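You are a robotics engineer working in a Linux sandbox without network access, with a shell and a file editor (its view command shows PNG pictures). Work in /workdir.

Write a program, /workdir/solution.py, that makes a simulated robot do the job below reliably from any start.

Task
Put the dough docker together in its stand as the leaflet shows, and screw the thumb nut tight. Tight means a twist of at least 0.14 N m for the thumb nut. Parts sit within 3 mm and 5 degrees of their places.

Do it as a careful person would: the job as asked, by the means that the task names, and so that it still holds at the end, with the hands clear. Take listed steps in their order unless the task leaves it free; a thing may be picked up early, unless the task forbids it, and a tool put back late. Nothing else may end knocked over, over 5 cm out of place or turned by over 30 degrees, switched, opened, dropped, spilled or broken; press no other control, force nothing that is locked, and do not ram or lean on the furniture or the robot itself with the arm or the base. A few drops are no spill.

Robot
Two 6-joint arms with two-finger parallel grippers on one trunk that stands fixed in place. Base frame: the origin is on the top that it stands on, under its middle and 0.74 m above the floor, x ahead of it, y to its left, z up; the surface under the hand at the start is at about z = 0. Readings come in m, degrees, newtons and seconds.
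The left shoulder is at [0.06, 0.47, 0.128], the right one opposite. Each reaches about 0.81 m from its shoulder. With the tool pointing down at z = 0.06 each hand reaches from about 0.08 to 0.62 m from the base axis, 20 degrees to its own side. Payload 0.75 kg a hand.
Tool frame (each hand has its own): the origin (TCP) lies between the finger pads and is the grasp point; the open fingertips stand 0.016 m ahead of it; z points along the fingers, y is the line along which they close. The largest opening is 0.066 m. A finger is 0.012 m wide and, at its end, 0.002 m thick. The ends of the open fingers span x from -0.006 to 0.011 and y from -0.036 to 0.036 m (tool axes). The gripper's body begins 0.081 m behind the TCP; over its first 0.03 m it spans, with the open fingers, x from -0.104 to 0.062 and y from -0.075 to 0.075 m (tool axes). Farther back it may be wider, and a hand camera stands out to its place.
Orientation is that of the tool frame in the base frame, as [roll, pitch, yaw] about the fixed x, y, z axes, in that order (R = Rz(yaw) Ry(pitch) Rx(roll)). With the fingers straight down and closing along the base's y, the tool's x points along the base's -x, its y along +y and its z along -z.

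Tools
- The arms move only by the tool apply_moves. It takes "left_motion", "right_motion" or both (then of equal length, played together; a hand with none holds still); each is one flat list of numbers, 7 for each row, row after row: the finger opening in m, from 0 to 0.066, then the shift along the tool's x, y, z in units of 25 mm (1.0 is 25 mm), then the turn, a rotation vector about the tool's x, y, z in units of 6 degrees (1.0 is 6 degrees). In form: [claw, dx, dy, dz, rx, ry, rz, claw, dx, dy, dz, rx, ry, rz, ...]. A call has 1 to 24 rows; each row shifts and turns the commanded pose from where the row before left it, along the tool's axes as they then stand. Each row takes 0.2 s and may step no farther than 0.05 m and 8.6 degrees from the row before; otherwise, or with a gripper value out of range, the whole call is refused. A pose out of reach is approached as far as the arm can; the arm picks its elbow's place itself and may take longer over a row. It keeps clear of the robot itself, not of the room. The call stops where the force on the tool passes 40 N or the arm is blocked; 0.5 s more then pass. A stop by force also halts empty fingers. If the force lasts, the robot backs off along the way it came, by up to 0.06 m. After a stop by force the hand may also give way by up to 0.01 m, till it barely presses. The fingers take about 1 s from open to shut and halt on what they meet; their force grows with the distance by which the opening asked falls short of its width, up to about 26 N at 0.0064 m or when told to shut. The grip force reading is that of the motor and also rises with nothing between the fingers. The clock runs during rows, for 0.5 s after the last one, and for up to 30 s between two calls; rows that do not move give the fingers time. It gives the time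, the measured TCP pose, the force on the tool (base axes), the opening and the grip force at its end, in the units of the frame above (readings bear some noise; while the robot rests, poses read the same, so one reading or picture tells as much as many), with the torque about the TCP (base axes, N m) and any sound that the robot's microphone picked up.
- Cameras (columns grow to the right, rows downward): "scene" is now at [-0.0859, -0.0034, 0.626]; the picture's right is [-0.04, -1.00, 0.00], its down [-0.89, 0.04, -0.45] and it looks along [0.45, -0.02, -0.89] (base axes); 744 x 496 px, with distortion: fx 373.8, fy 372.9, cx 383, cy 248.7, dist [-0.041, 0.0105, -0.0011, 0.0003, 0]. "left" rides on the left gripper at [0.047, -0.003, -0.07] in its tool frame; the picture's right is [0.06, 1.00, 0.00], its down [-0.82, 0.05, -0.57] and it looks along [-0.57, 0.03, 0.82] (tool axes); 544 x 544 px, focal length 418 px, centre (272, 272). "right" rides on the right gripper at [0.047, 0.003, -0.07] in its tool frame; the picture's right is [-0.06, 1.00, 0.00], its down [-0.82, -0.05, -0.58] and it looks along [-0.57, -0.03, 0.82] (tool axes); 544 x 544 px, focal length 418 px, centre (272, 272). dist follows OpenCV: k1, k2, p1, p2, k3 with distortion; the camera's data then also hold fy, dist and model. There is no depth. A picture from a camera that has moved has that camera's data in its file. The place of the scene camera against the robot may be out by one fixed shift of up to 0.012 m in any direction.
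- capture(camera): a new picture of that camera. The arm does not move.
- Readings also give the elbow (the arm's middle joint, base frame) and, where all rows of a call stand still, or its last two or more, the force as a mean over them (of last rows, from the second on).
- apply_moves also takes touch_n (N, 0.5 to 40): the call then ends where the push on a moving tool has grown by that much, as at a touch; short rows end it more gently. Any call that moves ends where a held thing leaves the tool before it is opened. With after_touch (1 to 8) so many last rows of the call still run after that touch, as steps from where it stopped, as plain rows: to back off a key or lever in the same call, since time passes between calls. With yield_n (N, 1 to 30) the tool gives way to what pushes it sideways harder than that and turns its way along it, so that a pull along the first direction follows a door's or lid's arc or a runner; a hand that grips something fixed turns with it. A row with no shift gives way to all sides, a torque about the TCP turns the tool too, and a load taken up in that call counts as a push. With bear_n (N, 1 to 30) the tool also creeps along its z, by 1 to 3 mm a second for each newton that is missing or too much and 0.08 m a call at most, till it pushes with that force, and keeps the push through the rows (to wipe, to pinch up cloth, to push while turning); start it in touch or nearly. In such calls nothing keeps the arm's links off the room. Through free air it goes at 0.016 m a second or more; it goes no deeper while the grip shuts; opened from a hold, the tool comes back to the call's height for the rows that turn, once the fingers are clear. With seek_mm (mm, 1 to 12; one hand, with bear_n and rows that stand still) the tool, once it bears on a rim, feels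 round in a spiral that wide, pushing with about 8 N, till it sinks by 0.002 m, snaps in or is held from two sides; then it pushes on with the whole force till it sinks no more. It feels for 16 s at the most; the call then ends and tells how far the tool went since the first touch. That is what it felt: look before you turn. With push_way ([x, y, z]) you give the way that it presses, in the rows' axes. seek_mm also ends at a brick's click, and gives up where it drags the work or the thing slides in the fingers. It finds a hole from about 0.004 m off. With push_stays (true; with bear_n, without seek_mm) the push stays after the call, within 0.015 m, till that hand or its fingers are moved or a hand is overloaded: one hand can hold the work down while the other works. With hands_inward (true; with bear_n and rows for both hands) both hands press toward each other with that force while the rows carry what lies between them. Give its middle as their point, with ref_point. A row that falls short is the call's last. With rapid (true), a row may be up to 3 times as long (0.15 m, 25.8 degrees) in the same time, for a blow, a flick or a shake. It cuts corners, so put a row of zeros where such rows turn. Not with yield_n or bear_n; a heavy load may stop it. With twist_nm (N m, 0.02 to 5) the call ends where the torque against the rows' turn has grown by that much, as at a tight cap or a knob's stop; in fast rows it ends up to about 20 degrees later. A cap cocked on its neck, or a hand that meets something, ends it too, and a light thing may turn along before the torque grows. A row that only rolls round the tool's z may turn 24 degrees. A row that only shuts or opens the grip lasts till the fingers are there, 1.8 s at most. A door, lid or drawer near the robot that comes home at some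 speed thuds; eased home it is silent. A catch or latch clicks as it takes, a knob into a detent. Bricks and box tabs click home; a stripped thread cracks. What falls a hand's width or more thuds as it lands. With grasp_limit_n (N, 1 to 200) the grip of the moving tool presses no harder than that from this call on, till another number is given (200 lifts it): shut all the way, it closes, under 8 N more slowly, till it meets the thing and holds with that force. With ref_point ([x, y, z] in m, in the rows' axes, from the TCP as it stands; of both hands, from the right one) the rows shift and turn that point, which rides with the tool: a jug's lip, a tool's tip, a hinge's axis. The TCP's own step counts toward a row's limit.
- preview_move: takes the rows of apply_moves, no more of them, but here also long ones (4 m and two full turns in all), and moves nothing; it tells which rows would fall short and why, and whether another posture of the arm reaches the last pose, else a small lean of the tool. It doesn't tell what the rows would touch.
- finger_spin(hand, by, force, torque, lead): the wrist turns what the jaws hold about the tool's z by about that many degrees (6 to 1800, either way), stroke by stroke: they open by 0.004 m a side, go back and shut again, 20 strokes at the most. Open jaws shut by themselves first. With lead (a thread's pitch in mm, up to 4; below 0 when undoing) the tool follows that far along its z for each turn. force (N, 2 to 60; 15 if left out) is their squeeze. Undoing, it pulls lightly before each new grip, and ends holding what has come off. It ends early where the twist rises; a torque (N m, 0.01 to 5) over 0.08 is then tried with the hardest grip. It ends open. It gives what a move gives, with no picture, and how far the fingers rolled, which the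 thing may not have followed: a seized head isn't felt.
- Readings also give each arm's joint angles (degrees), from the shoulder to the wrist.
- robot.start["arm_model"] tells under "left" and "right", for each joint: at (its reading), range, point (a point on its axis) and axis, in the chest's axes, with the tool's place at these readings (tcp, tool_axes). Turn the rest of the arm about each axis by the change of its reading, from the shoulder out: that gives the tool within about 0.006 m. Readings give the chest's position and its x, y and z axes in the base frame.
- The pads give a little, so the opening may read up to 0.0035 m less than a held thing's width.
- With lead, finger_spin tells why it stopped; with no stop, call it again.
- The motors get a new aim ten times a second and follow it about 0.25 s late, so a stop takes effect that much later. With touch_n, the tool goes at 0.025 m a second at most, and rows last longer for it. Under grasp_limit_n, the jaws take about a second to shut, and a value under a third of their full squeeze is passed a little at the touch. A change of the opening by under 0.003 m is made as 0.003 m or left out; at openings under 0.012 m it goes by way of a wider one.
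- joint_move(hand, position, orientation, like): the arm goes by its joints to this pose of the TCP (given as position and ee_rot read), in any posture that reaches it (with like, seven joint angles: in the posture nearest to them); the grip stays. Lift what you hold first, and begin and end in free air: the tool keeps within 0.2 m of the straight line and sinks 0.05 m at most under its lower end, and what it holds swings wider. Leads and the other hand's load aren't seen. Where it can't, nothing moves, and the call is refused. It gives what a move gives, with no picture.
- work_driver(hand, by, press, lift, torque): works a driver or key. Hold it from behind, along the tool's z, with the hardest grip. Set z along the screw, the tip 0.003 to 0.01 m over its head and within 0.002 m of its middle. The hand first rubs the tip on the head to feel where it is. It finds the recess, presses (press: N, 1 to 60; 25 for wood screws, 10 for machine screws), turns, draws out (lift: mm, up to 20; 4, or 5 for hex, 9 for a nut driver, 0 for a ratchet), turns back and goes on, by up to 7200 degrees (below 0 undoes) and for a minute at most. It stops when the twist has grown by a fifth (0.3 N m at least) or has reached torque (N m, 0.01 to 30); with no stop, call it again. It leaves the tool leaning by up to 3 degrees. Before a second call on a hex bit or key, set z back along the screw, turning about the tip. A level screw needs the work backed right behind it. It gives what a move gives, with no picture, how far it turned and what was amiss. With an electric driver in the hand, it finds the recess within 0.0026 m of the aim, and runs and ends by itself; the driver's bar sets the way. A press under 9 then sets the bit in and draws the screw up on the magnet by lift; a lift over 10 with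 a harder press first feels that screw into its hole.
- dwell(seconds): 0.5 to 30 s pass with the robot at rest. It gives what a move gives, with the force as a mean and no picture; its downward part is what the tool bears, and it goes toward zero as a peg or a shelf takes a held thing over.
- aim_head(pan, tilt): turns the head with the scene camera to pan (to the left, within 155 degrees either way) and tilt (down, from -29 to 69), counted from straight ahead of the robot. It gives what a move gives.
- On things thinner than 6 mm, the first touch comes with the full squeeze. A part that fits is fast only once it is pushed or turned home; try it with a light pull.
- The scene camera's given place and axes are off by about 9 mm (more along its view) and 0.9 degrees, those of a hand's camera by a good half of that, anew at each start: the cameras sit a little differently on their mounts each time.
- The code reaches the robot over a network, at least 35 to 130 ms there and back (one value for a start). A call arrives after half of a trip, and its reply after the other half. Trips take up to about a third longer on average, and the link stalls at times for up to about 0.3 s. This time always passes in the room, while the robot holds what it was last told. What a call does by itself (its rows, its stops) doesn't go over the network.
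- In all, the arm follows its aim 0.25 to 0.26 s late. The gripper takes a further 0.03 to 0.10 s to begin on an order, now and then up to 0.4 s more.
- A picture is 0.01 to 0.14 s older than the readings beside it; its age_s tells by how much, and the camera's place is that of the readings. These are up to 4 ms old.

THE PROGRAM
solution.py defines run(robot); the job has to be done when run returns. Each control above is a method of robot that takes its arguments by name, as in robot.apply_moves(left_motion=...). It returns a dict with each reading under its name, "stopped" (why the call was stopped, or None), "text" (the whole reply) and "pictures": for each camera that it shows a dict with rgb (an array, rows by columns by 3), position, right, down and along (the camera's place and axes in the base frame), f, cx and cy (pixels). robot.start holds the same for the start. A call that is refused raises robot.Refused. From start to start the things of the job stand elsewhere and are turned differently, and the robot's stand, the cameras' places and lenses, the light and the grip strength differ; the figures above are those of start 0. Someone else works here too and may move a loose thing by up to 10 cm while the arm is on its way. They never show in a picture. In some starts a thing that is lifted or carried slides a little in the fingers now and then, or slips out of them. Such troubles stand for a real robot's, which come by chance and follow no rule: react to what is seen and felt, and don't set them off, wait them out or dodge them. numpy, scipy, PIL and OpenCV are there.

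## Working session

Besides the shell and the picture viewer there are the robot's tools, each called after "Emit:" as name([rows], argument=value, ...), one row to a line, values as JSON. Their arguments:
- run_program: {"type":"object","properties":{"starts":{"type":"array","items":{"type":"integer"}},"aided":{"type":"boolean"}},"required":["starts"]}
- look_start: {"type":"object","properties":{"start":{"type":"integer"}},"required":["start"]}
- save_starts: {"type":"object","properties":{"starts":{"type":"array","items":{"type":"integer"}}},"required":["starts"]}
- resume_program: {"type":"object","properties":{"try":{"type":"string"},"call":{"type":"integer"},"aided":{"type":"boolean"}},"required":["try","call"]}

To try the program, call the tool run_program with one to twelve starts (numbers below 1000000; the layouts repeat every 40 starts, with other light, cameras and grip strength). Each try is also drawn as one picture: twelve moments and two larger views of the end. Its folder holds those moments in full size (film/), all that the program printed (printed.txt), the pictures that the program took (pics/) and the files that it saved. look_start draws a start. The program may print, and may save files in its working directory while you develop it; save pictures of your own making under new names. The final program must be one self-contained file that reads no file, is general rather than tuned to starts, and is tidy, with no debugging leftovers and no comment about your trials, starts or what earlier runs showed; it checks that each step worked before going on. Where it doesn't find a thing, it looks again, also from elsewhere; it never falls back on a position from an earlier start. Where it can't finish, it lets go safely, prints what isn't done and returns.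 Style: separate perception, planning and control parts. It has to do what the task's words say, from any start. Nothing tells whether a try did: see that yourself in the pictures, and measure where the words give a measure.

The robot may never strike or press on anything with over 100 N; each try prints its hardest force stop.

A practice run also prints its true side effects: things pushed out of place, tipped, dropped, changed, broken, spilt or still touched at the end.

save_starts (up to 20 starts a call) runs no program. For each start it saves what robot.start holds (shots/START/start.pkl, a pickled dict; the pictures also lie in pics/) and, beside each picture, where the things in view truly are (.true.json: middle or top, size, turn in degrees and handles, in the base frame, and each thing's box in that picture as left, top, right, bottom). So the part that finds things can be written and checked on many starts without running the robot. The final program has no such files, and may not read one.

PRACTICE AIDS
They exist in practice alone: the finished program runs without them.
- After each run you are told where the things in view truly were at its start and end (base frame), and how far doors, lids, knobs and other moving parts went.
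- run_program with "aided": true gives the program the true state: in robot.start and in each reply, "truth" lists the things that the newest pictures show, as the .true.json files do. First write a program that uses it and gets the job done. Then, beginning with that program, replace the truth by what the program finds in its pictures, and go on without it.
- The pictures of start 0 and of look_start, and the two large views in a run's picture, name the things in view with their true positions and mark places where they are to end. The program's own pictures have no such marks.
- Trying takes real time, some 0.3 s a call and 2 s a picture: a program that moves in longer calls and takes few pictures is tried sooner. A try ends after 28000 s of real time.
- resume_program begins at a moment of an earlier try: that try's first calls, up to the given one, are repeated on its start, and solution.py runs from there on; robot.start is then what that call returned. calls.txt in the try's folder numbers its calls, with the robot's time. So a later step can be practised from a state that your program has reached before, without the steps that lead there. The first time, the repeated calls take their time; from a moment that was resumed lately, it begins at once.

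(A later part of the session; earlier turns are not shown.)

```bash
cd /workdir/dev; cat src/40_views* src/45_survey* src/50_parts*
```

```text
# =============================================================================
# Perception: pictures and edges
# =============================================================================

class View:
    """One picture as an ideal pinhole camera would have taken it."""

    def __init__(self, camera, picture, gap=MAX_GAP):
        self.camera, self.gap = camera, gap
        self.f, self.centre = picture["f"], np.array([picture["cx"], picture["cy"]])
        rgb = np.ascontiguousarray(picture["rgb"])
        if "dist" in picture:
            lens = np.array([[self.f, 0, picture["cx"]], [0, picture.get("fy", self.f), picture["cy"]], [0, 0, 1]])
            ideal = lens.copy()
            ideal[1, 1] = self.f
            rgb = cv2.undistort(rgb, lens, np.asarray(picture["dist"], float), None, ideal)
        self.image = cv2.GaussianBlur(rgb.astype(np.float32), (0, 0), 0.7)
        u, _, vt = np.linalg.svd(np.array([picture["right"], picture["down"], picture["along"]], float).T)
        self.given = self.pose = Pose(picture["position"], u @ vt)
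        self.mount = CAMERA_MOUNT.get(camera)
        self.q = inverse(camera, self.given @ self.mount.inv) if self.mount else None

    @property
    def tool(self):
        return self.pose @ self.mount.inv

    def pixels(self, in_camera):
        return self.centre + self.f * in_camera[..., :2] / np.maximum(in_camera[..., 2:], 1e-3)

    def project(self, points):
        return self.pixels(self.pose.inv @ points)

    def on_level(self, px, z):
        """Where the rays through pixels meet a level plane."""
        px = np.asarray(px, float)
        rays = np.concatenate([(px - self.centre) / self.f, np.ones(px.shape[:-1] + (1,))], -1) @ self.pose.R.T
        return self.pose.p + rays * (z - self.pose.p[2]) / np.minimum(rays[..., 2:], -1e-3)

    def in_frame(self, px, margin=3):
        return np.all((px > margin) & (px < np.array(self.image.shape[1::-1]) - 1 - margin), axis=-1)

    def sees(self, px, margin=3):
        """Which pixels lie in the frame and clear of the hand's own fingers."""
        clear = self.in_frame(px, margin)
        for side in (-1, 1) if self.mount else ():
            corners = self.pixels(self.mount.inv @ finger_corners(side, self.gap))
            behind = True
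            for a, b in zip(corners, corners[1:]):
                along = unit(b - a)
                behind = behind & (side * ((px - a) @ (along[1], -along[0])) > -margin)
            clear = clear & ~behind
        return clear


def finger_corners(side, gap):
    return (FINGER_OUTLINE + (0, gap / 2, 0)) * (1, side, 1)


def sample(image, px):
    """Bilinear samples of an image at an array of pixel positions."""
    flat = px.reshape(-1, 2).astype(np.float32)
    rows = np.resize(flat, (len(flat) // 1024 + 1, 1024, 2)) if len(flat) else np.zeros((1, 1, 2), np.float32)
    values = cv2.remap(image, rows, None, cv2.INTER_LINEAR, borderMode=cv2.BORDER_REPLICATE)
    return values.reshape((-1,) + image.shape[2:])[:len(flat)].reshape(px.shape[:-1] + image.shape[2:])


def edge_normals(view, placed, points, tangents):
    """Pixels of outline points and the picture's normals to the right of their tangents."""
    px = view.pixels(placed @ points)
    along = unit(view.pixels(placed @ (points + tangents * 1e-5)) - px)
    return px, np.stack([-along[..., 1], along[..., 0]], -1)


def find_edges(image, px, normals, reach):
    """The steepest step near each pixel along its normal, and how steep it is.

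    In a one-channel image only falling steps count, in a colour image any.
    """
    steps = np.arange(-reach - 1, reach + 1.01, 0.5)
    profile = sample(image, px[:, None] + normals[:, None] * steps[:, None])
    fall = profile[:, :-2] - profile[:, 2:]
    fall = np.linalg.norm(fall, axis=2) if fall.ndim == 3 else fall
    steps = steps[1:-1]
    best = 1 + np.argmax((fall * (1 - 0.5 * (steps / (reach + 1)) ** 2))[:, 1:-1], axis=1)
    before, peak, after = (fall[np.arange(len(px)), best + k] for k in (-1, 0, 1))
    shift = np.clip(0.5 * (before - after) / np.minimum(before - 2 * peak + after, -1e-6), -1, 1)
    return px + normals * (steps[best] + 0.5 * shift)[:, None], peak


def polyline(corners, spacing):
    """Points and tangents along straight edges, keeping off their ends."""
    points, tangents = [], []
    for a, b in corners:
        count = max(4, int(np.linalg.norm(b - a) / spacing))
        points.append(a + (np.arange(1, count + 1) / (count + 1))[:, None] * (b - a))
        tangents.append(np.tile(unit(b - a), (count, 1)))
    return np.vstack(points), np.vstack(tangents)


# =============================================================================
# Perception: the fixtures, and the robot's own errors measured against them
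# =============================================================================

# Weights on red, green and blue under which each fixture is brighter than the table.
TINTS = {"blue": (-1, 0, 1), "yellow": (0.3, 0.7, -1), "stand": (-1, 0, 0.7), "leaflet": (-1, 0, 1.2),
         "fingers": (-0.4, -0.4, -0.4)}
BODIES = ("blue", "yellow", "stand", "leaflet")


def tinted(view, name):
    return view.image @ np.array(TINTS[name], np.float32)


def body_outline(name, eye):
    """A fixture's outline in its own frame, running anticlockwise as the eye sees it."""
    if name == "leaflet":
        half, top = LEAFLET_WIDTH / 2, 0.6 * np.array([LEAFLET_RUN, 0, LEAFLET_HEIGHT])
        corners = np.array([top + half * EY, half * EY, -half * EY, top - half * EY])
        return polyline(zip(corners, corners[1:]), 0.008)
    length, width, height = SLABS[name]
    corners = np.array([[1, 1, 0], [-1, 1, 0], [-1, -1, 0], [1, -1, 0], [1, 1, 0]]) * (length / 2, width / 2, 0)
    edges = []
    for a, b in zip(corners, corners[1:]):
        lift = EZ * (0 if np.cross(b - a, EZ) @ (eye - a) > 0 else height)
        edges.append((a + lift, b + lift))
    return polyline(edges, 0.005)


def fingers_outline(gap):
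    left, right = finger_corners(-1, gap)[::-1], finger_corners(1, gap)
    return polyline(list(zip(left, left[1:])) + list(zip(right, right[1:])), 0.0015)


def outline_contrast(view, image, frames, outline, offset, cap):
    """For each trial frame (in the camera's axes), how clearly the image falls across an outline."""
    scores = []
    for frame in frames:
        px, normals = edge_normals(view, frame, *outline)
        step = sample(image, px - offset * normals) - sample(image, px + offset * normals)
        scores.append(np.mean(np.clip(step, -cap / 3, cap) * view.in_frame(px)))
    return np.array(scores)


def search_body(view, name, xs, ys, yaws):
    """The best place for a fixture on a grid, and its score from 0 to 1."""
    places = np.array(list(itertools.product(xs, ys, yaws)))
    outline = body_outline(name, flat_pose(*places.mean(0)).inv @ view.pose.p)
    image = cv2.GaussianBlur(tinted(view, name), (0, 0), 1.5)
    scores = outline_contrast(view, image, [view.pose.inv @ flat_pose(*p) for p in places], outline, 4, 25)
    return places[scores.argmax()], scores.max() / 25


def find_fixtures(view):
    """Rough places (x, y, yaw) of the boards, the stand and the leaflet; None if one is missing."""
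    red, green, blue = np.moveaxis(view.image + 4, 2, 0)
    masks = {"blue": blue > 1.25 * red, "yellow": (green > 1.45 * blue) & (red < 1.35 * green)}
    places = {}
    span = np.arange(-1, 1.01, 0.25)
    for name, mask in masks.items():
        rows, columns = np.nonzero(cv2.erode(mask.astype(np.uint8), np.ones((5, 5))))
        spots = view.on_level(np.c_[columns, rows], BOARD_HEIGHT)
        spots = spots[(np.abs(spots[:, 0] - 0.15) < 0.3) & (np.abs(spots[:, 1]) < 0.45)]
        if len(spots) < 500:
            return None
        x, y = np.median(spots[:, :2], axis=0)
        places[name], _ = search_body(view, name, x + 0.024 * span, y + 0.024 * span, np.arange(-21, 22, 3) * DEG)
    x, y = (places["blue"][:2] + places["yellow"][:2]) / 2
    places["stand"], stand_score = search_body(view, "stand", x + np.arange(-0.06, 0.12, 0.006),
                                               y + np.arange(-0.05, 0.05, 0.008), np.arange(-15, 16, 3) * DEG)
    places["leaflet"], _ = search_body(view, "leaflet", places["stand"][0] + np.arange(0.07, 0.2, 0.008),
                                       y + np.arange(-0.17, 0.17, 0.01), np.arange(-12, 13, 2) * DEG)
    return places if stand_score > 0.3 else None


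def find_mount(views):
    """The camera's shift on its mount, from where the open fingers show in its pictures."""
    view = views[0]
    image = np.min([tinted(v, "fingers") for v in views], axis=0)
    steps = np.arange(-14, 14.1, 2) * MM
    shifts = np.array(list(itertools.product(steps, steps, steps[::2])))
    frames = [CAMERA_MOUNT[view.camera].shifted(shift).inv for shift in shifts]
    return shifts[outline_contrast(view, image, frames, fingers_outline(view.gap), 6, 40).argmax()]


class Survey:
    """The true poses of all cameras and the places of the fixtures, fitted together."""

    SCENE_SIGMA = np.r_[[0.9 * DEG] * 3, [9 * MM] * 3]

    def __init__(self, places):
        self.arms = {hand: ArmModel(hand) for hand in HANDS}
        self.scene_error = np.zeros(6)
        self.places = places
        self.last_seen = {}

    def frame(self, name):
        return flat_pose(*self.places[name])

    def floor(self, point):
        """The height of whatever flat thing lies under a point."""
        under = [z for name, (x, y, z) in SLABS.items() if np.all(np.abs(self.frame(name).inv @ point)[:2] < (x / 2, y / 2))]
        return max(under, default=0.0)

    def locate(self, view):
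        """Give a view its true camera pose."""
        if view.camera == "scene":
            view.pose = view.given.nudged(self.scene_error)
        else:
            arm = self.arms[view.camera]
            view.mount, view.pose = arm.mount, arm.tool(view.q) @ arm.mount
        return view

    def _pack(self):
        return np.concatenate([self.arms[h].errors for h in HANDS] + [self.scene_error]
                              + [self.places[b] for b in BODIES])

    def _unpack(self, x):
        size = len(ArmModel.SIGMA)
        self.arms = {hand: ArmModel(hand, x[k * size:(k + 1) * size]) for k, hand in enumerate(HANDS)}
        self.scene_error = x[2 * size:2 * size + 6]
        self.places = dict(zip(BODIES, x[2 * size + 6:].reshape(-1, 3)))

    def _in_camera(self, view, name):
        return view.mount.inv if name == "fingers" else view.pose.inv @ self.frame(name)

    def _match(self, view, name, reach):
        """Outline points of a body, the edges found for them and their normals."""
        frame = self._in_camera(view, name)
        points, tangents = fingers_outline(view.gap) if name == "fingers" else body_outline(name, frame.inv.p)
        px, normals = edge_normals(view, frame, points, tangents)
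        keep = view.in_frame(px) if name == "fingers" else view.sees(px, 5) & ((frame @ points)[:, 2] > 0.03)
        if keep.sum() < 8:
            return None
        found, strength = find_edges(tinted(view, name), px[keep], normals[keep], reach)
        strong = strength > max(4, 0.4 * np.percentile(strength, 70))
        return view, name, points[keep][strong], found[strong], normals[keep][strong]

    def fit(self, views, reaches):
        """Fit everything to the edges in the views; gives each hand's share of edges that agree."""
        sigma = np.r_[ArmModel.SIGMA, ArmModel.SIGMA, self.SCENE_SIGMA, np.tile([0.05, 0.05, 0.2], len(BODIES))]
        x = self._pack()
        mean = np.where(np.arange(len(x)) < len(x) - 3 * len(BODIES), 0, x)

        def residuals(trial):
            self._unpack(trial)
            for view in views:
                self.locate(view)
            return np.concatenate([np.sum((v.pixels(self._in_camera(v, name) @ points) - found) * normals, 1)
                                   for v, name, points, found, normals in matches])

        for reach in reaches:
            matches = []
            for view in map(self.locate, views):
                names = BODIES if view.camera == "scene" else BODIES[:3] + ("fingers",)
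                limits = {name: min(reach, 10) if name == "fingers" or view.camera == "scene" else reach for name in names}
                matches += filter(None, (self._match(view, name, limits[name]) for name in names))
            for _ in range(2):
                x = least_squares_step(residuals, x, sigma / 2, mean, scale=max(0.6, reach / 5))
            errors = residuals(x)
        cameras = np.concatenate([[view.camera] * len(points) for view, _, points, _, _ in matches])
        self.last = [(m[0], m[1], e) for m, e in zip(matches, np.split(errors, np.cumsum([len(m[2]) for m in matches])))]  # DEV
        return {hand: np.mean(np.abs(errors[cameras == hand]) < 1.5) for hand in HANDS if hand in cameras}

    def calibrate(self, views):
        for hand in HANDS:
            errors = np.zeros(len(ArmModel.SIGMA))
            errors[9:12] = find_mount([v for v in views if v.camera == hand])
            self.arms[hand] = ArmModel(hand, errors)
        return self.fit(views, (50, 40, 25, 15, 8, 5, 3, 3))

    def _fit_body(self, view, name, place):
        """A fixture's place from one view alone, and how many of its edges agree with that."""
        kept, agreeing = self.places[name], 0
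        for reach in (10, 5, 3, 2):
            self.places[name] = place
            match = self._match(view, name, reach)
            if match is None:
                break
            points, found, normals = match[2:]

            def residuals(trial):
                return np.sum((view.project(flat_pose(*trial) @ points) - found) * normals, 1)

            for _ in range(2):
                place = least_squares_step(residuals, place, (0.01, 0.01, 0.05), place, scale=max(0.6, reach / 5))
            agreeing = np.sum(np.abs(residuals(place)) < 1)
        self.places[name] = kept
        return place, agreeing

    def track(self, view):
        """Let the fixtures' places follow whatever has moved since the last scene picture."""
        for name in BODIES:
            before, usual = self.last_seen.setdefault(name, self._fit_body(view, name, self.places[name]))
            place, agreeing = self._fit_body(view, name, before)
            if agreeing < 0.5 * usual:
                steps = np.arange(-0.112, 0.113, 0.008)
                rough, _ = search_body(view, name, before[0] + steps, before[1] + steps, before[2] + np.arange(-16, 17, 4) * DEG)
                place, agreeing = self._fit_body(view, name, rough)
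            if agreeing > 0.6 * usual and np.linalg.norm((place - before) * (1, 1, 0.1)) > 0.002:
                say('fixture moved', name, (place - before).round(4), agreeing, usual)  # DEV
                self.places[name] = self.places[name] + place - before
                self.last_seen[name] = place, usual


# =============================================================================
# Perception: the loose parts
# =============================================================================

def standing_out(kind, image):
    """A one-channel image in which a kind of part is brighter than the boards and the table."""
    red, green, blue = np.moveaxis(image, -1, 0)
    low, high = np.minimum(np.minimum(red, green), blue), np.maximum(np.maximum(red, green), blue)
    if kind is WHEEL:
        return 1.4 * low - high
    if kind is BUSH:
        return 0.8 * low - 1.1 * high
    if kind is RING:
        return red - 1.4 * green + 0.1 * blue
    return red - 1.3 * green - 0.25 * blue


def colour_fit(kind, image, brightness):
    """From 0 to 1, how well each pixel's colour suits a kind of part."""
    red, green, blue = np.moveaxis(np.log(np.maximum(image, 0) + 8), -1, 0)
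    redness, yellowness, lightness = red - green, green - blue, green - np.log(brightness)

    def above(value, low, high):
        return np.clip((value - low) / (high - low), 0, 1)

    if kind is RING:
        return above(redness - 0.5 * yellowness, 0.15, 0.4)
    if kind is NUT:
        return above(yellowness, 0.3, 0.55) * above(yellowness - redness, 0, 0.2)
    neutral = above(-np.abs(red - blue), -0.45, -0.25)
    return neutral * (above(lightness, -0.25, 0) if kind is WHEEL else above(-lightness, -0.05, 0.15))


class Plan:
    """A view redrawn as a map of the table."""

    CELL, LEVEL = 1.5 * MM, 0.014

    def __init__(self, view):
        xs, ys = np.arange(-0.16, 0.46, self.CELL), np.arange(-0.56, 0.56, self.CELL)
        self.points = np.stack(np.broadcast_arrays(xs[:, None], ys, self.LEVEL), -1)
        px = view.project(self.points)
        self.seen = view.sees(px).astype(np.float32)
        self.image = sample(view.image, px)
        self.brightness = 10 + (cv2.blur(self.image[..., 1] * self.seen, (81, 81))
                                / (cv2.blur(self.seen, (81, 81)) + 1e-3))
        red = colour_fit(RING, self.image, self.brightness) * self.seen
        self.cloth = cv2.blur(red, (41, 41)) > 0.25
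        self.bare = self.seen * (cv2.dilate(self.cloth.astype(np.uint8), np.ones((25, 25))) == 0)

    def cloth_points(self):
        return self.points[::18, ::18][self.cloth[::18, ::18]]

    def spots(self, kind):
        """The places where a disc of the kind's size and colour stands out all round."""
        offsets = np.arange(-26, 27) * self.CELL
        radius, angle = np.hypot(offsets[:, None], offsets), np.arctan2(offsets[:, None], offsets)

        def mean_over(image, mask):
            return cv2.filter2D(image, -1, (mask / mask.sum()).astype(np.float32))

        signal = standing_out(kind, self.image)
        core = (radius < 0.85 * kind.hub) & (radius > (0 if kind.hub < 0.014 else 0.005))
        around = (radius > kind.radius + 0.003) & (radius < kind.radius + 0.01)
        sectors = [mean_over(signal, around & (np.abs(wrap(angle - k * math.pi / 4)) < math.pi / 8)) for k in range(8)]
        contrast = (mean_over(signal, core) - np.sort(sectors, axis=0)[5:7].mean(0)) / self.brightness
        score = contrast * mean_over(colour_fit(kind, self.image, self.brightness), core) * self.bare
        peaks = (score == cv2.dilate(score, (radius < 1.5 * kind.radius).astype(np.uint8))) & (score > 0.03)
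        return [Part(kind, Pose(point), float(value)) for point, value in zip(self.points[peaks], score[peaks])]

    def parts(self):
        """Everything that may be a part, the clearest first."""
        found = []
        for part in sorted((spot for kind in KINDS for spot in self.spots(kind)), key=lambda spot: -spot.support):
            if all(np.linalg.norm(part.pose.p - other.pose.p) > other.kind.radius + 0.004 for other in found):
                found.append(part)
        return found


def spot_near(view, kind, point):
    """Where a view shows a part that is expected within a few centimetres of a point, or None."""
    spots = [spot for spot in Plan(view).spots(kind) if np.linalg.norm((spot.pose.p - point)[:2]) < 0.03]
    return max(spots, key=lambda spot: spot.support - 5 * np.linalg.norm(spot.pose.p - point)).pose.p if spots else None
```

```bash
cd /workdir/dev; cat src/55_poses* src/60_planning*
```

```text
# =============================================================================
# Perception: the exact pose of a part, and the axle's tip
# =============================================================================

def circle(count):
    return np.array([heading(angle) for angle in np.arange(count) * 2 * math.pi / count])


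RIM, BORE_RIM, PINS = circle(48), circle(20), circle(12)


def rims(kind, eye):
    """Each circular edge of a part: its points, their outward directions, and how many of its two faces the eye sees."""
    slopes = unit(np.diff(kind.profile, axis=0))
    for (radius, z), before, after in zip(kind.profile[1:], slopes, slopes[1:]):
        normals = [RIM * slope[1] - EZ * slope[0] for slope in (before, after)]
        outwards = unit(normals[0] + normals[1])
        points = RIM * radius + EZ * z - 0.0002 * outwards
        yield points, outwards, sum(np.sum(normal * (eye - points), axis=1) > 0 for normal in normals)


def silhouette(kind, eye):
    """Points on a part's outer outline and their anticlockwise tangents, all in its own frame."""
    if kind is WHEEL:
        across = unit(np.cross(PINS, eye))
        pieces = [(PINS * reach + side * girth * across, PINS - side * 0.14 * across, side * across) for side in (-1, 1)
                  for reach, girth in ((0.0185, 0.0025), (0.0212, 0.0021), (0.0238, 0.00175))]
        pieces.append((PINS * kind.radius, across, PINS))
    else:
        pieces = [(points[faces == 1], np.cross(EZ, RIM[faces == 1]), out[faces == 1]) for points, out, faces in rims(kind, eye)]
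        aside = np.hypot(eye[0], eye[1])
        for side in (-1, 1) if aside > 0.3 * abs(eye[2]) else ():
            out = np.tile(heading(math.atan2(eye[1], eye[0]) + side * math.acos(kind.hub / aside)), (3, 1))
            pieces.append((out * kind.hub + np.outer(np.linspace(*kind.profile[1:3, 1], 5)[1:4], EZ), np.tile(EZ, (3, 1)), out))
    points, tangents, outwards = (np.vstack(column) for column in zip(*pieces))
    tangents = tangents * np.sign(np.sum(tangents * np.cross(eye - points, outwards), axis=1))[:, None]
    if kind is WHEEL:
        sight = (eye - points) / abs(eye[2])
        over_hub = np.min([np.hypot(*(points + sight * z)[:, :2].T) for z in (-0.006, 0.006)], axis=0) < 0.016
        points, tangents = points[~over_hub], tangents[~over_hub]
    return points, tangents


def face_lines(kind, eye):
    """Points and tangents on the circles that show within a part's outline."""
    side = math.copysign(1, eye[2])
    edge, _, faces = list(rims(kind, eye))[int(side > 0)]
    points = edge[faces >= (1 if kind is WHEEL else 2)][::2]
    if abs(eye[2]) > 0.35 * np.linalg.norm(eye) and (kind is not NUT or side < 0):
        points = np.vstack([points, BORE_RIM * BORE_RADIUS + EZ * side * (kind.height / 2 - 0.001)])
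    return points, unit(np.cross(EZ, points))


class Sighting:
    """A view in which one part is looked for. `camera` is its pose in the frame that the part is sought in."""

    def __init__(self, view, kind, camera=None):
        self.view, self.kind, self.camera = view, kind, camera or view.pose
        self.signal = view.image if kind is NUT else standing_out(kind, view.image)
        self.faint = 1 + 0.012 * np.median(view.image[::8, ::8, 1])

    def edges(self, pose, reach):
        """Model points, the edges found for them, their normals, and how many points were in sight."""
        frame = self.camera.inv @ pose
        found, count = [], 0
        for outline, image in ((silhouette, self.signal), (face_lines, self.view.image)):
            points, tangents = outline(self.kind, frame.inv.p)
            px, normals = edge_normals(self.view, frame, points, tangents)
            keep = self.view.sees(px)
            edges, strength = find_edges(image, px[keep], normals[keep], reach)
            strong = strength > self.faint
            found.append((points[keep][strong], edges[strong], normals[keep][strong]))
            count += keep.sum()
        return *(np.vstack(column) for column in zip(*found)), count

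    def contradicts(self, pose):
        """Whether the nut shows a hole where this pose has its dome, or none where it has its hole."""
        frame = self.camera.inv @ pose
        facing = unit(frame.inv.p)[2]
        face = EZ * math.copysign(NUT.height / 2, facing)
        middle, around = (np.median(sample(self.view.image[..., 0], self.view.pixels(frame @ (face + RIM * radius))))
                          for radius in (0.0018, 0.007))
        return abs(facing) > 0.35 and (middle < 0.5 * around) != (facing < 0)

    def search(self, point, spread, poses):
        """For each trial attitude the best place across the line of sight, as (score, pose)."""
        depth = (self.camera.inv @ point)[2]
        scale = self.view.f / depth
        steps = np.arange(-spread, spread + 1e-4, 0.0011) * scale
        shifts = np.array(list(itertools.product(steps, steps)))
        blurred = cv2.GaussianBlur(self.signal, (0, 0), 0.0003 * scale)
        cap, results = 12 * self.faint, []
        for attitude in poses:
            frame = self.camera.inv @ Pose(point, attitude)
            px, normals = edge_normals(self.view, frame, *silhouette(self.kind, frame.inv.p))
            keep = self.view.sees(px)
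            inner, outer = (sample(blurred, (px + side * 0.0008 * scale * normals)[keep] + shifts[:, None]) for side in (-1, 1))
            step = np.linalg.norm(inner - outer, axis=2) if inner.ndim == 3 else inner - outer
            scores = np.clip(step, -cap, cap).sum(1) / (keep.sum() + 8) / cap
            shift = self.camera.R[:, :2] @ shifts[scores.argmax()] / scale
            results.append((scores.max(), Pose(point + shift, attitude)))
        return sorted(results, key=lambda result: -result[0])


def refine(sightings, pose, sigma, reaches=(6, 4, 2.5, 2)):
    """Fit a part's pose to the edges in some sightings, near a first guess with these standard errors.

    All sightings but the last may be shifted a little, so that the answer suits the hand where it now is.
    """
    x = np.zeros(6 + 2 * (len(sightings) - 1))
    sigma = np.r_[sigma, np.full(len(x) - 6, 0.001)]

    def placed(trial, k):
        shift = sightings[k].camera.R[:, :2] @ np.r_[trial[6:], 0, 0][2 * k:2 * k + 2]
        return pose.nudged(trial[:6]).shifted(shift)

    def residuals(trial):
        return np.concatenate([np.sum((s.view.pixels((s.camera.inv @ placed(trial, k)) @ points) - edges) * normals, 1)
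                               for k, (s, (points, edges, normals, _)) in enumerate(zip(sightings, matches))])

    for reach in reaches:
        matches = [s.edges(placed(x, k), reach) for k, s in enumerate(sightings)]
        for _ in range(2):
            x = least_squares_step(residuals, x, sigma / 3, scale=max(0.6, reach / 4))
    support = np.sum(np.exp(-residuals(x) ** 2 / 1.5)) / (sum(match[3] for match in matches) + 3)
    kind, pose = sightings[0].kind, pose.nudged(x[:6])
    return Part(kind, pose, support * (0.6 if kind is NUT and any(s.contradicts(pose) for s in sightings) else 1))


def spins(kind):
    return [rot(EZ * k * PIN_PITCH / 6) for k in range(6 if kind is WHEEL else 1)]


def trial_attitudes(kind):
    tilts = {WHEEL: (22, 40), NUT: (22, 40, 62, 90, 150)}.get(kind, (22, 40, 62, 90))
    axes = [np.eye(3)] + [rot(heading(turn * DEG) * tilt * DEG) for tilt in tilts for turn in range(0, 360, 30)]
    return [axis @ spin for axis in axes for spin in spins(kind)]


LOOSE = np.r_[[20 * DEG] * 3, 0.008, 0.008, 0.003]
LYING_FLAT = np.r_[0.01 * DEG, 0.01 * DEG, 10 * DEG, 0.008, 0.008, 0.0003]


def measure_part(views, kind, point, floor):
    """The pose of a part that lies within some millimetres of a point; `floor` gives the height under a point."""
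    sightings = [Sighting(view, kind) for view in views]
    guesses = [pose for s in sightings for _, pose in s.search(point, 0.011, trial_attitudes(kind))[:4]]
    part = max((refine(sightings, pose, LOOSE) for pose in guesses), key=lambda fitted: fitted.support)
    turned = refine(sightings, part.pose @ TURNED_OVER, LOOSE)
    part = max(part, turned, key=lambda fitted: fitted.support if kind is NUT else fitted.pose.axis[2])
    point = np.r_[part.pose.p[:2], floor(part.pose.p) + kind.height / 2]
    level = sightings[-1].search(point, 0.006, spins(kind))[0][1]
    flat = refine(sightings, Pose(np.r_[level.p[:2], point[2]], level.R), LYING_FLAT)
    flat.free = part  # DEV
    return flat if part.tilt < FLAT or flat.support > 0.93 * part.support else part


def find_again(view, part):
    """A part's pose from one more view, close by. Its size in the picture also corrects its height."""
    tilt, height = (0.01 * DEG, 0.002) if part.tilt < FLAT else (2 * DEG, 0.001)
    return refine([Sighting(view, part.kind)], part.pose, np.r_[tilt, tilt, 5 * DEG, 0.004, 0.004, height], (10, 6, 4, 2.5, 2))


def find_held(view, before):
    """The part between the fingers, in the tool's frame, given how it lay there before."""
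    sightings = [Sighting(view, before.kind, view.mount)]
    sigma = np.r_[[5 * DEG] * 3, [0.002] * 3]
    guesses = before.pose, sightings[0].search(before.pose.p, 0.005, [before.pose.R])[0][1]
    return max((refine(sightings, pose, sigma, (10, 6, 4, 2.5, 2)) for pose in guesses), key=lambda part: part.support)


def fits_gap(kind, gap):
    """Whether the fingers' opening is that of a sound grip across a part."""
    return -0.004 < gap - 2 * kind.radius < 0.0015


def find_stacked(view, kind, seat):
    """The part that best fits a view near its seat on the axle."""
    sightings = [Sighting(view, kind)]
    sigma = np.r_[[(3 if kind is NUT else 1) * DEG] * 2, 6 * DEG, 0.002, 0.002, 0.002]
    guesses = [seat] + [pose for _, pose in sightings[0].search(seat.p, 0.004, [seat.R @ spin for spin in spins(kind)])[:3]]
    return max((refine(sightings, pose, sigma) for pose in guesses), key=lambda part: part.support)


def find_tip(view, guess, spread):
    """The middle of the axle's flat end, an even disc with a rim, and how clearly it shows."""
    steps = np.arange(-spread, spread + 1e-4, 0.0003)
    centres = guess + np.array(list(itertools.product(steps, steps, [0])))

    def shades(radius):
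        return sample(view.image, view.project(centres[:, None] + radius * RIM[::2]))

    face = np.concatenate([shades(0.0005), shades(0.0014), shades(TIP_RADIUS - 0.0007)], axis=1)
    shade = face.mean(1, keepdims=True)
    unevenness = np.linalg.norm(face - shade, axis=2).mean(1)
    rim = np.sqrt(np.linalg.norm(shades(TIP_RADIUS + 0.0004) - shades(TIP_RADIUS - 0.0003), axis=2)).mean(1) ** 2
    clarity = rim / (unevenness + 3) * view.sees(view.project(centres))
    best, x = centres[clarity.argmax()], np.zeros(2)
    px, normals = edge_normals(view, view.pose.inv, best + TIP_RADIUS * RIM, np.cross(EZ, RIM))
    edges, strength = find_edges(view.image, px, normals, 1.5)
    keep = strength > 0.4 * np.median(strength)
    for _ in range(3):
        x = least_squares_step(lambda t: np.sum((view.project(best + np.r_[t, 0] + TIP_RADIUS * RIM) - edges) * normals, 1)[keep],
                               x, [0.0003] * 2, scale=0.6)
    return best + np.r_[x, 0], float(clarity.max())


# =============================================================================
# Planning: what is in the way, and routes round it
# =============================================================================

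TRAVEL_MARGIN = 0.014
# Sections through a finger: z, the span in x, the span in y beyond half the opening, and a padding.
FINGER_SECTIONS = np.array([[17, -1, 9, 0, 2, 0], [9, -4, 11, 1, 5, 0.3], [0, -7, 13, 2, 9, 1], [-11, -11, 15, 3, 14, 2],
                            [-24, -16, 20, 4, 19, 3.5], [-38, -21, 26, 5, 25, 5], [-52, -24, 28, 5, 29, 6],
                            [-66, -24, 28, 2, 32, 6]]) * MM
GRIPPER_BOXES = np.array([[[-21, -75, -104], [21, 75, -81]], [[-30, -30, -140], [25, 30, -104]],
                          [[-106, -21, -142], [-30, 21, -104]], [[40, -14, -92], [62, 14, -68]]]) * MM


def box_points(low, high, spacing):
    """Points on the faces of a box."""
    axes = [np.linspace(a, b, int(math.ceil((b - a) / spacing)) + 1) for a, b in zip(low, high)]
    points = np.array(list(itertools.product(*axes)))
    return points[np.any((points == low) | (points == high), axis=1)]


def spheres(points, radius):
    return np.c_[points, np.full(len(points), radius)]


GRIPPER_BODY = np.vstack([spheres(box_points(low, high, 0.019), 0.007) for low, high in GRIPPER_BOXES]
                         + [spheres(np.outer([-0.15, -0.18, -0.205], EZ), 0.052)])


def finger_spheres(gap):
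    return np.array([(x, side * (gap / 2 + y), z, padding) for z, x0, x1, y0, y1, padding in FINGER_SECTIONS
                     for x in (x0, (x0 + x1) / 2, x1) for y in (y0, y1) for side in (-1, 1)])


def part_spheres(part):
    """Spheres along a part's outer rim."""
    radius = part.kind.height / 2
    rim = np.array([heading(a) for a in np.arange(12) * PIN_PITCH]) * (part.kind.radius - 0.8 * radius)
    return spheres(part.pose @ rim, radius)


def box(frame, low, high):
    """A solid, as its pose, its half sizes and the radius by which its upright edges are rounded off."""
    return frame @ Pose(np.add(low, high) / 2), np.subtract(high, low) / 2, 0.0


def cylinder(frame, radius, bottom, top):
    return frame @ Pose(EZ * (bottom + top) / 2), EZ * (top - bottom) / 2, radius


def part_solid(part, padding=0.0):
    half = part.kind.height / 2 + padding
    return cylinder(part.pose, part.kind.radius + padding, -half, half)


def ground_solids(survey):
    slabs = [box(survey.frame(name), (-x / 2, -y / 2, -0.02), (x / 2, y / 2, z)) for name, (x, y, z) in SLABS.items()]
    return slabs + [box(Pose(), (-2, -2, -1), (2, 2, 0))]


def axle_solids(survey, mounted):
    """The axle and the parts on it."""
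    foot = survey.frame("stand") @ Pose(AXLE_TIP * (1, 1, 0))
    tops = SHOULDER_HEIGHT + np.cumsum([kind.height for kind in mounted])
    stack = [cylinder(foot, kind.radius, 0, top) for kind, top in zip(mounted, tops)]
    return stack[-3:] + [cylinder(foot, AXLE_RADIUS, 0, AXLE_TIP[2])]


def standing_solids(survey):
    """The stand with the docker's frame, the leaflet, and the robot's mast and bases."""
    stand = survey.frame("stand")
    sheet = survey.frame("leaflet") @ Pose(R=rot(EY * math.atan2(LEAFLET_RUN, LEAFLET_HEIGHT)))
    solids = [box(stand, low, high) for low, high in STAND_BOXES]
    solids += [box(sheet, (0, -LEAFLET_WIDTH / 2, 0), (0.1, LEAFLET_WIDTH / 2, math.hypot(LEAFLET_RUN, LEAFLET_HEIGHT))),
               cylinder(Pose(), 0.046, 0, 0.08), cylinder(Pose(R=rot(EY * -MAST_LEAN)), 0.036, 0, 0.6)]
    for foot in (Pose(SHOULDER * (1, 1, 0)), Pose(SHOULDER * (1, -1, 0))):
        solids += [cylinder(foot, 0.1, 0, 0.012), cylinder(foot, 0.062, 0, 0.17)]
    return solids


class Obstacles:
    def __init__(self, solids):
        self.R = np.array([pose.R for pose, _, _ in solids])
        self.p = np.array([pose.p for pose, _, _ in solids])
        self.half = np.array([half for _, half, _ in solids])
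        self.rounding = np.array([rounding for _, _, rounding in solids])

    def distances(self, points):
        """The distance of each point from the nearest solid, below zero inside one."""
        x, y, z = np.moveaxis(np.abs((points - self.p[:, None]) @ self.R) - self.half[:, None], 2, 0)

        def joined(a, b):
            return np.hypot(np.maximum(a, 0), np.maximum(b, 0)) + np.minimum(np.maximum(a, b), 0)

        return joined(joined(x, y) - self.rounding[:, None], z).min(axis=0)

    def clearance(self, balls):
        return np.min(self.distances(balls[:, :3]) - balls[:, 3])


ARM_BASE = Obstacles([cylinder(Pose(SHOULDER * (1, 1, 0)), 0.073, 0, 0.066)])


def poses_between(start, end):
    turn = rotvec(end.R @ start.R.T)
    steps = int(max(np.linalg.norm(end.p - start.p) / 0.008, np.linalg.norm(turn) / (4 * DEG))) + 1
    return [start.nudged(np.r_[turn, end.p - start.p] * (k + 1) / steps) for k in range(steps)]


class Pilot:
    """Plans for one arm, with its fingers at one opening and perhaps a part between them."""

    def __init__(self, model, solids, gap, held=None):
        self.model, self.obstacles, self.gap = model, Obstacles(solids), gap
        self.gripper = np.vstack([finger_spheres(gap), GRIPPER_BODY])
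        self.balls = np.vstack([self.gripper, part_spheres(held)]) if held else self.gripper

    def clearance(self, q):
        _, joints, tool = chain(self.model.hand, q + self.model.bend(q))
        forearm = spheres(np.linspace(joints[2], joints[3], 8), 0.045)
        return self.obstacles.clearance(np.vstack([np.c_[tool @ self.balls[:, :3], self.balls[:, 3]], forearm]))

    def base_room(self, q):
        """Roughly how far the hand is from where the robot stops it for its own base."""
        points = forward("left", q) @ self.gripper[:, :3]
        return ARM_BASE.clearance(np.c_[points, self.gripper[:, 3] + np.where(self.gripper[:, 2] > -0.07, 0.038, 0.024)])

    def posture(self, pose, margin, leeway=0.0):
        """Motor angles for a pose that is in reach and has that much room, else None."""
        q = self.model.motors(pose, leeway)
        return q if q is not None and self.clearance(q) >= margin else None

    def line(self, start, end, margin):
        """Motor angles along a straight line between two poses, or None."""
        path = []
        for pose in poses_between(start, end):
            path.append(self.posture(pose, margin, JOINT_LEEWAY))
            if path[-1] is None:
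                return None
        return path

    def way_out(self, pose, least=0.03, margin=0.0):
        """A pose in free air that a straight line joins to a tight one, or None."""
        for length in (least, least + 0.025, least + 0.06):
            for direction in (unit(EZ - pose.axis), EZ, -pose.axis):
                free = pose.shifted(length * direction)
                if self.posture(free, TRAVEL_MARGIN) is not None and self.line(pose, free, margin):
                    return free
        return None

    def is_free(self, a, b, margin):
        """Whether the straight way between two postures keeps its margin all along."""
        sweep = np.abs(b - a) @ (0.55, 0.55, 0.45, 0.23, 0.23, 0.12) + 1e-9
        share = 0.0
        while share < 1:
            room = self.clearance(a + share * (b - a)) - margin
            if room < 0:
                return False
            share += (room + 0.006) / sweep
        return True

    def route(self, start, goal):
        """Postures that lead from one posture to another through free air, or None."""
        margin = min(TRAVEL_MARGIN, self.clearance(start), self.clearance(goal)) - 0.002

        def raised(q):
            poses = (self.model.tool(q).shifted((-back, 0, up)) for up, back in ((0.05, 0), (0.1, 0), (0.17, 0), (0.1, 0.06)))
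            postures = (self.posture(pose, TRAVEL_MARGIN) for pose in poses)
            return [[]] + [[p] for p in postures if p is not None and self.is_free(q, p, margin)]

        if self.is_free(start, goal, margin):
            return [goal]
        openings = itertools.product(raised(start), raised(goal))
        routes = [first + middle + last + [goal] for first, last in openings
                  for middle in ([], [np.r_[CROSSING[:5], start[5]]], [np.r_[CROSSING[:5], goal[5]]])]
        for route in sorted(routes, key=lambda r: sum(travel_cost(a, b) for a, b in zip([start] + r, r))):
            if all(self.is_free(a, b, margin) for a, b in zip([start] + route, route)):
                return route
        return None


CROSSING = np.array([55, -12, 92, 0, 100, 0]) * DEG      # high above the arm's own board
PARKED = np.array([35, -12, 94, 0, 98, 0]) * DEG         # out of the scene camera's way


def travel_cost(a, b):
    return np.linalg.norm((b - a) * (1, 1, 1, 0.6, 0.6, 0.4))


def joint_room(q):
    """How far the nearest joint is from its limit."""
    return min(np.min(q - JOINT_LOW), np.min(JOINT_HIGH - q))


def facing(model, attitude, point, distance):
    """The tool pose from which its camera has a point at that distance, above the fingertips."""
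    return Pose(point - attitude @ (model.mount @ (distance * unit((0, -0.25, 1)))), attitude)


def viewpoints(pilot, point, start, distance, earlier=()):
    """Postures with a clear sight of a point, from above and unlike some earlier lines of sight."""
    options = []
    for turn, lean, stretch in itertools.product(range(0, 360, 20), (-10, 5, 20, 32, 44), (1, 1.25, 1.6)):
        pose = facing(pilot.model, tool_attitude(turn * DEG, lean * DEG), point, distance * stretch)
        q, sight = pilot.model.motors(pose), pose @ pilot.model.mount.p - point
        if q is not None:
            likeness = max((max(0.0, 38 * DEG - angle_between(sight, other)) for other in earlier), default=0.0)
            options.append((awkwardness(q, start) + angle_between(sight, EZ) + 4 * likeness + stretch, q, sight))
    for _, q, sight in sorted(options, key=lambda option: option[0]):
        line = point + np.linspace(0.035, np.linalg.norm(sight), 12)[:, None] * unit(sight)
        if pilot.clearance(q) > TRAVEL_MARGIN + 0.006 and pilot.obstacles.distances(line).min() > 0.012:
            yield q


def survey_postures(pilot, targets, start, count):
    """Widely differing postures from which the camera sees some of the targets."""
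    poses = (facing(pilot.model, tool_attitude(turn * DEG, lean * DEG), target, distance)
             for target in targets for turn in range(0, 360, 40) for lean in (5, 25, 45) for distance in (0.2, 0.28))
    options = [q for q in (pilot.posture(pose, 0.04) for pose in poses) if q is not None and joint_room(q) > 2 * DEG]
    spread = np.array(options) * (1.5, 1.5, 1.5, 1, 1, 0.4)
    chosen = [int(np.argmin(np.linalg.norm(spread - spread.mean(0), axis=1)))]
    while len(chosen) < count:
        chosen.append(int(np.argmax(np.linalg.norm(spread[:, None] - spread[chosen], axis=2).min(1))))
    return sorted((options[k] for k in chosen), key=lambda q: q[5] * (1 if start[5] < 0 else -1))
```

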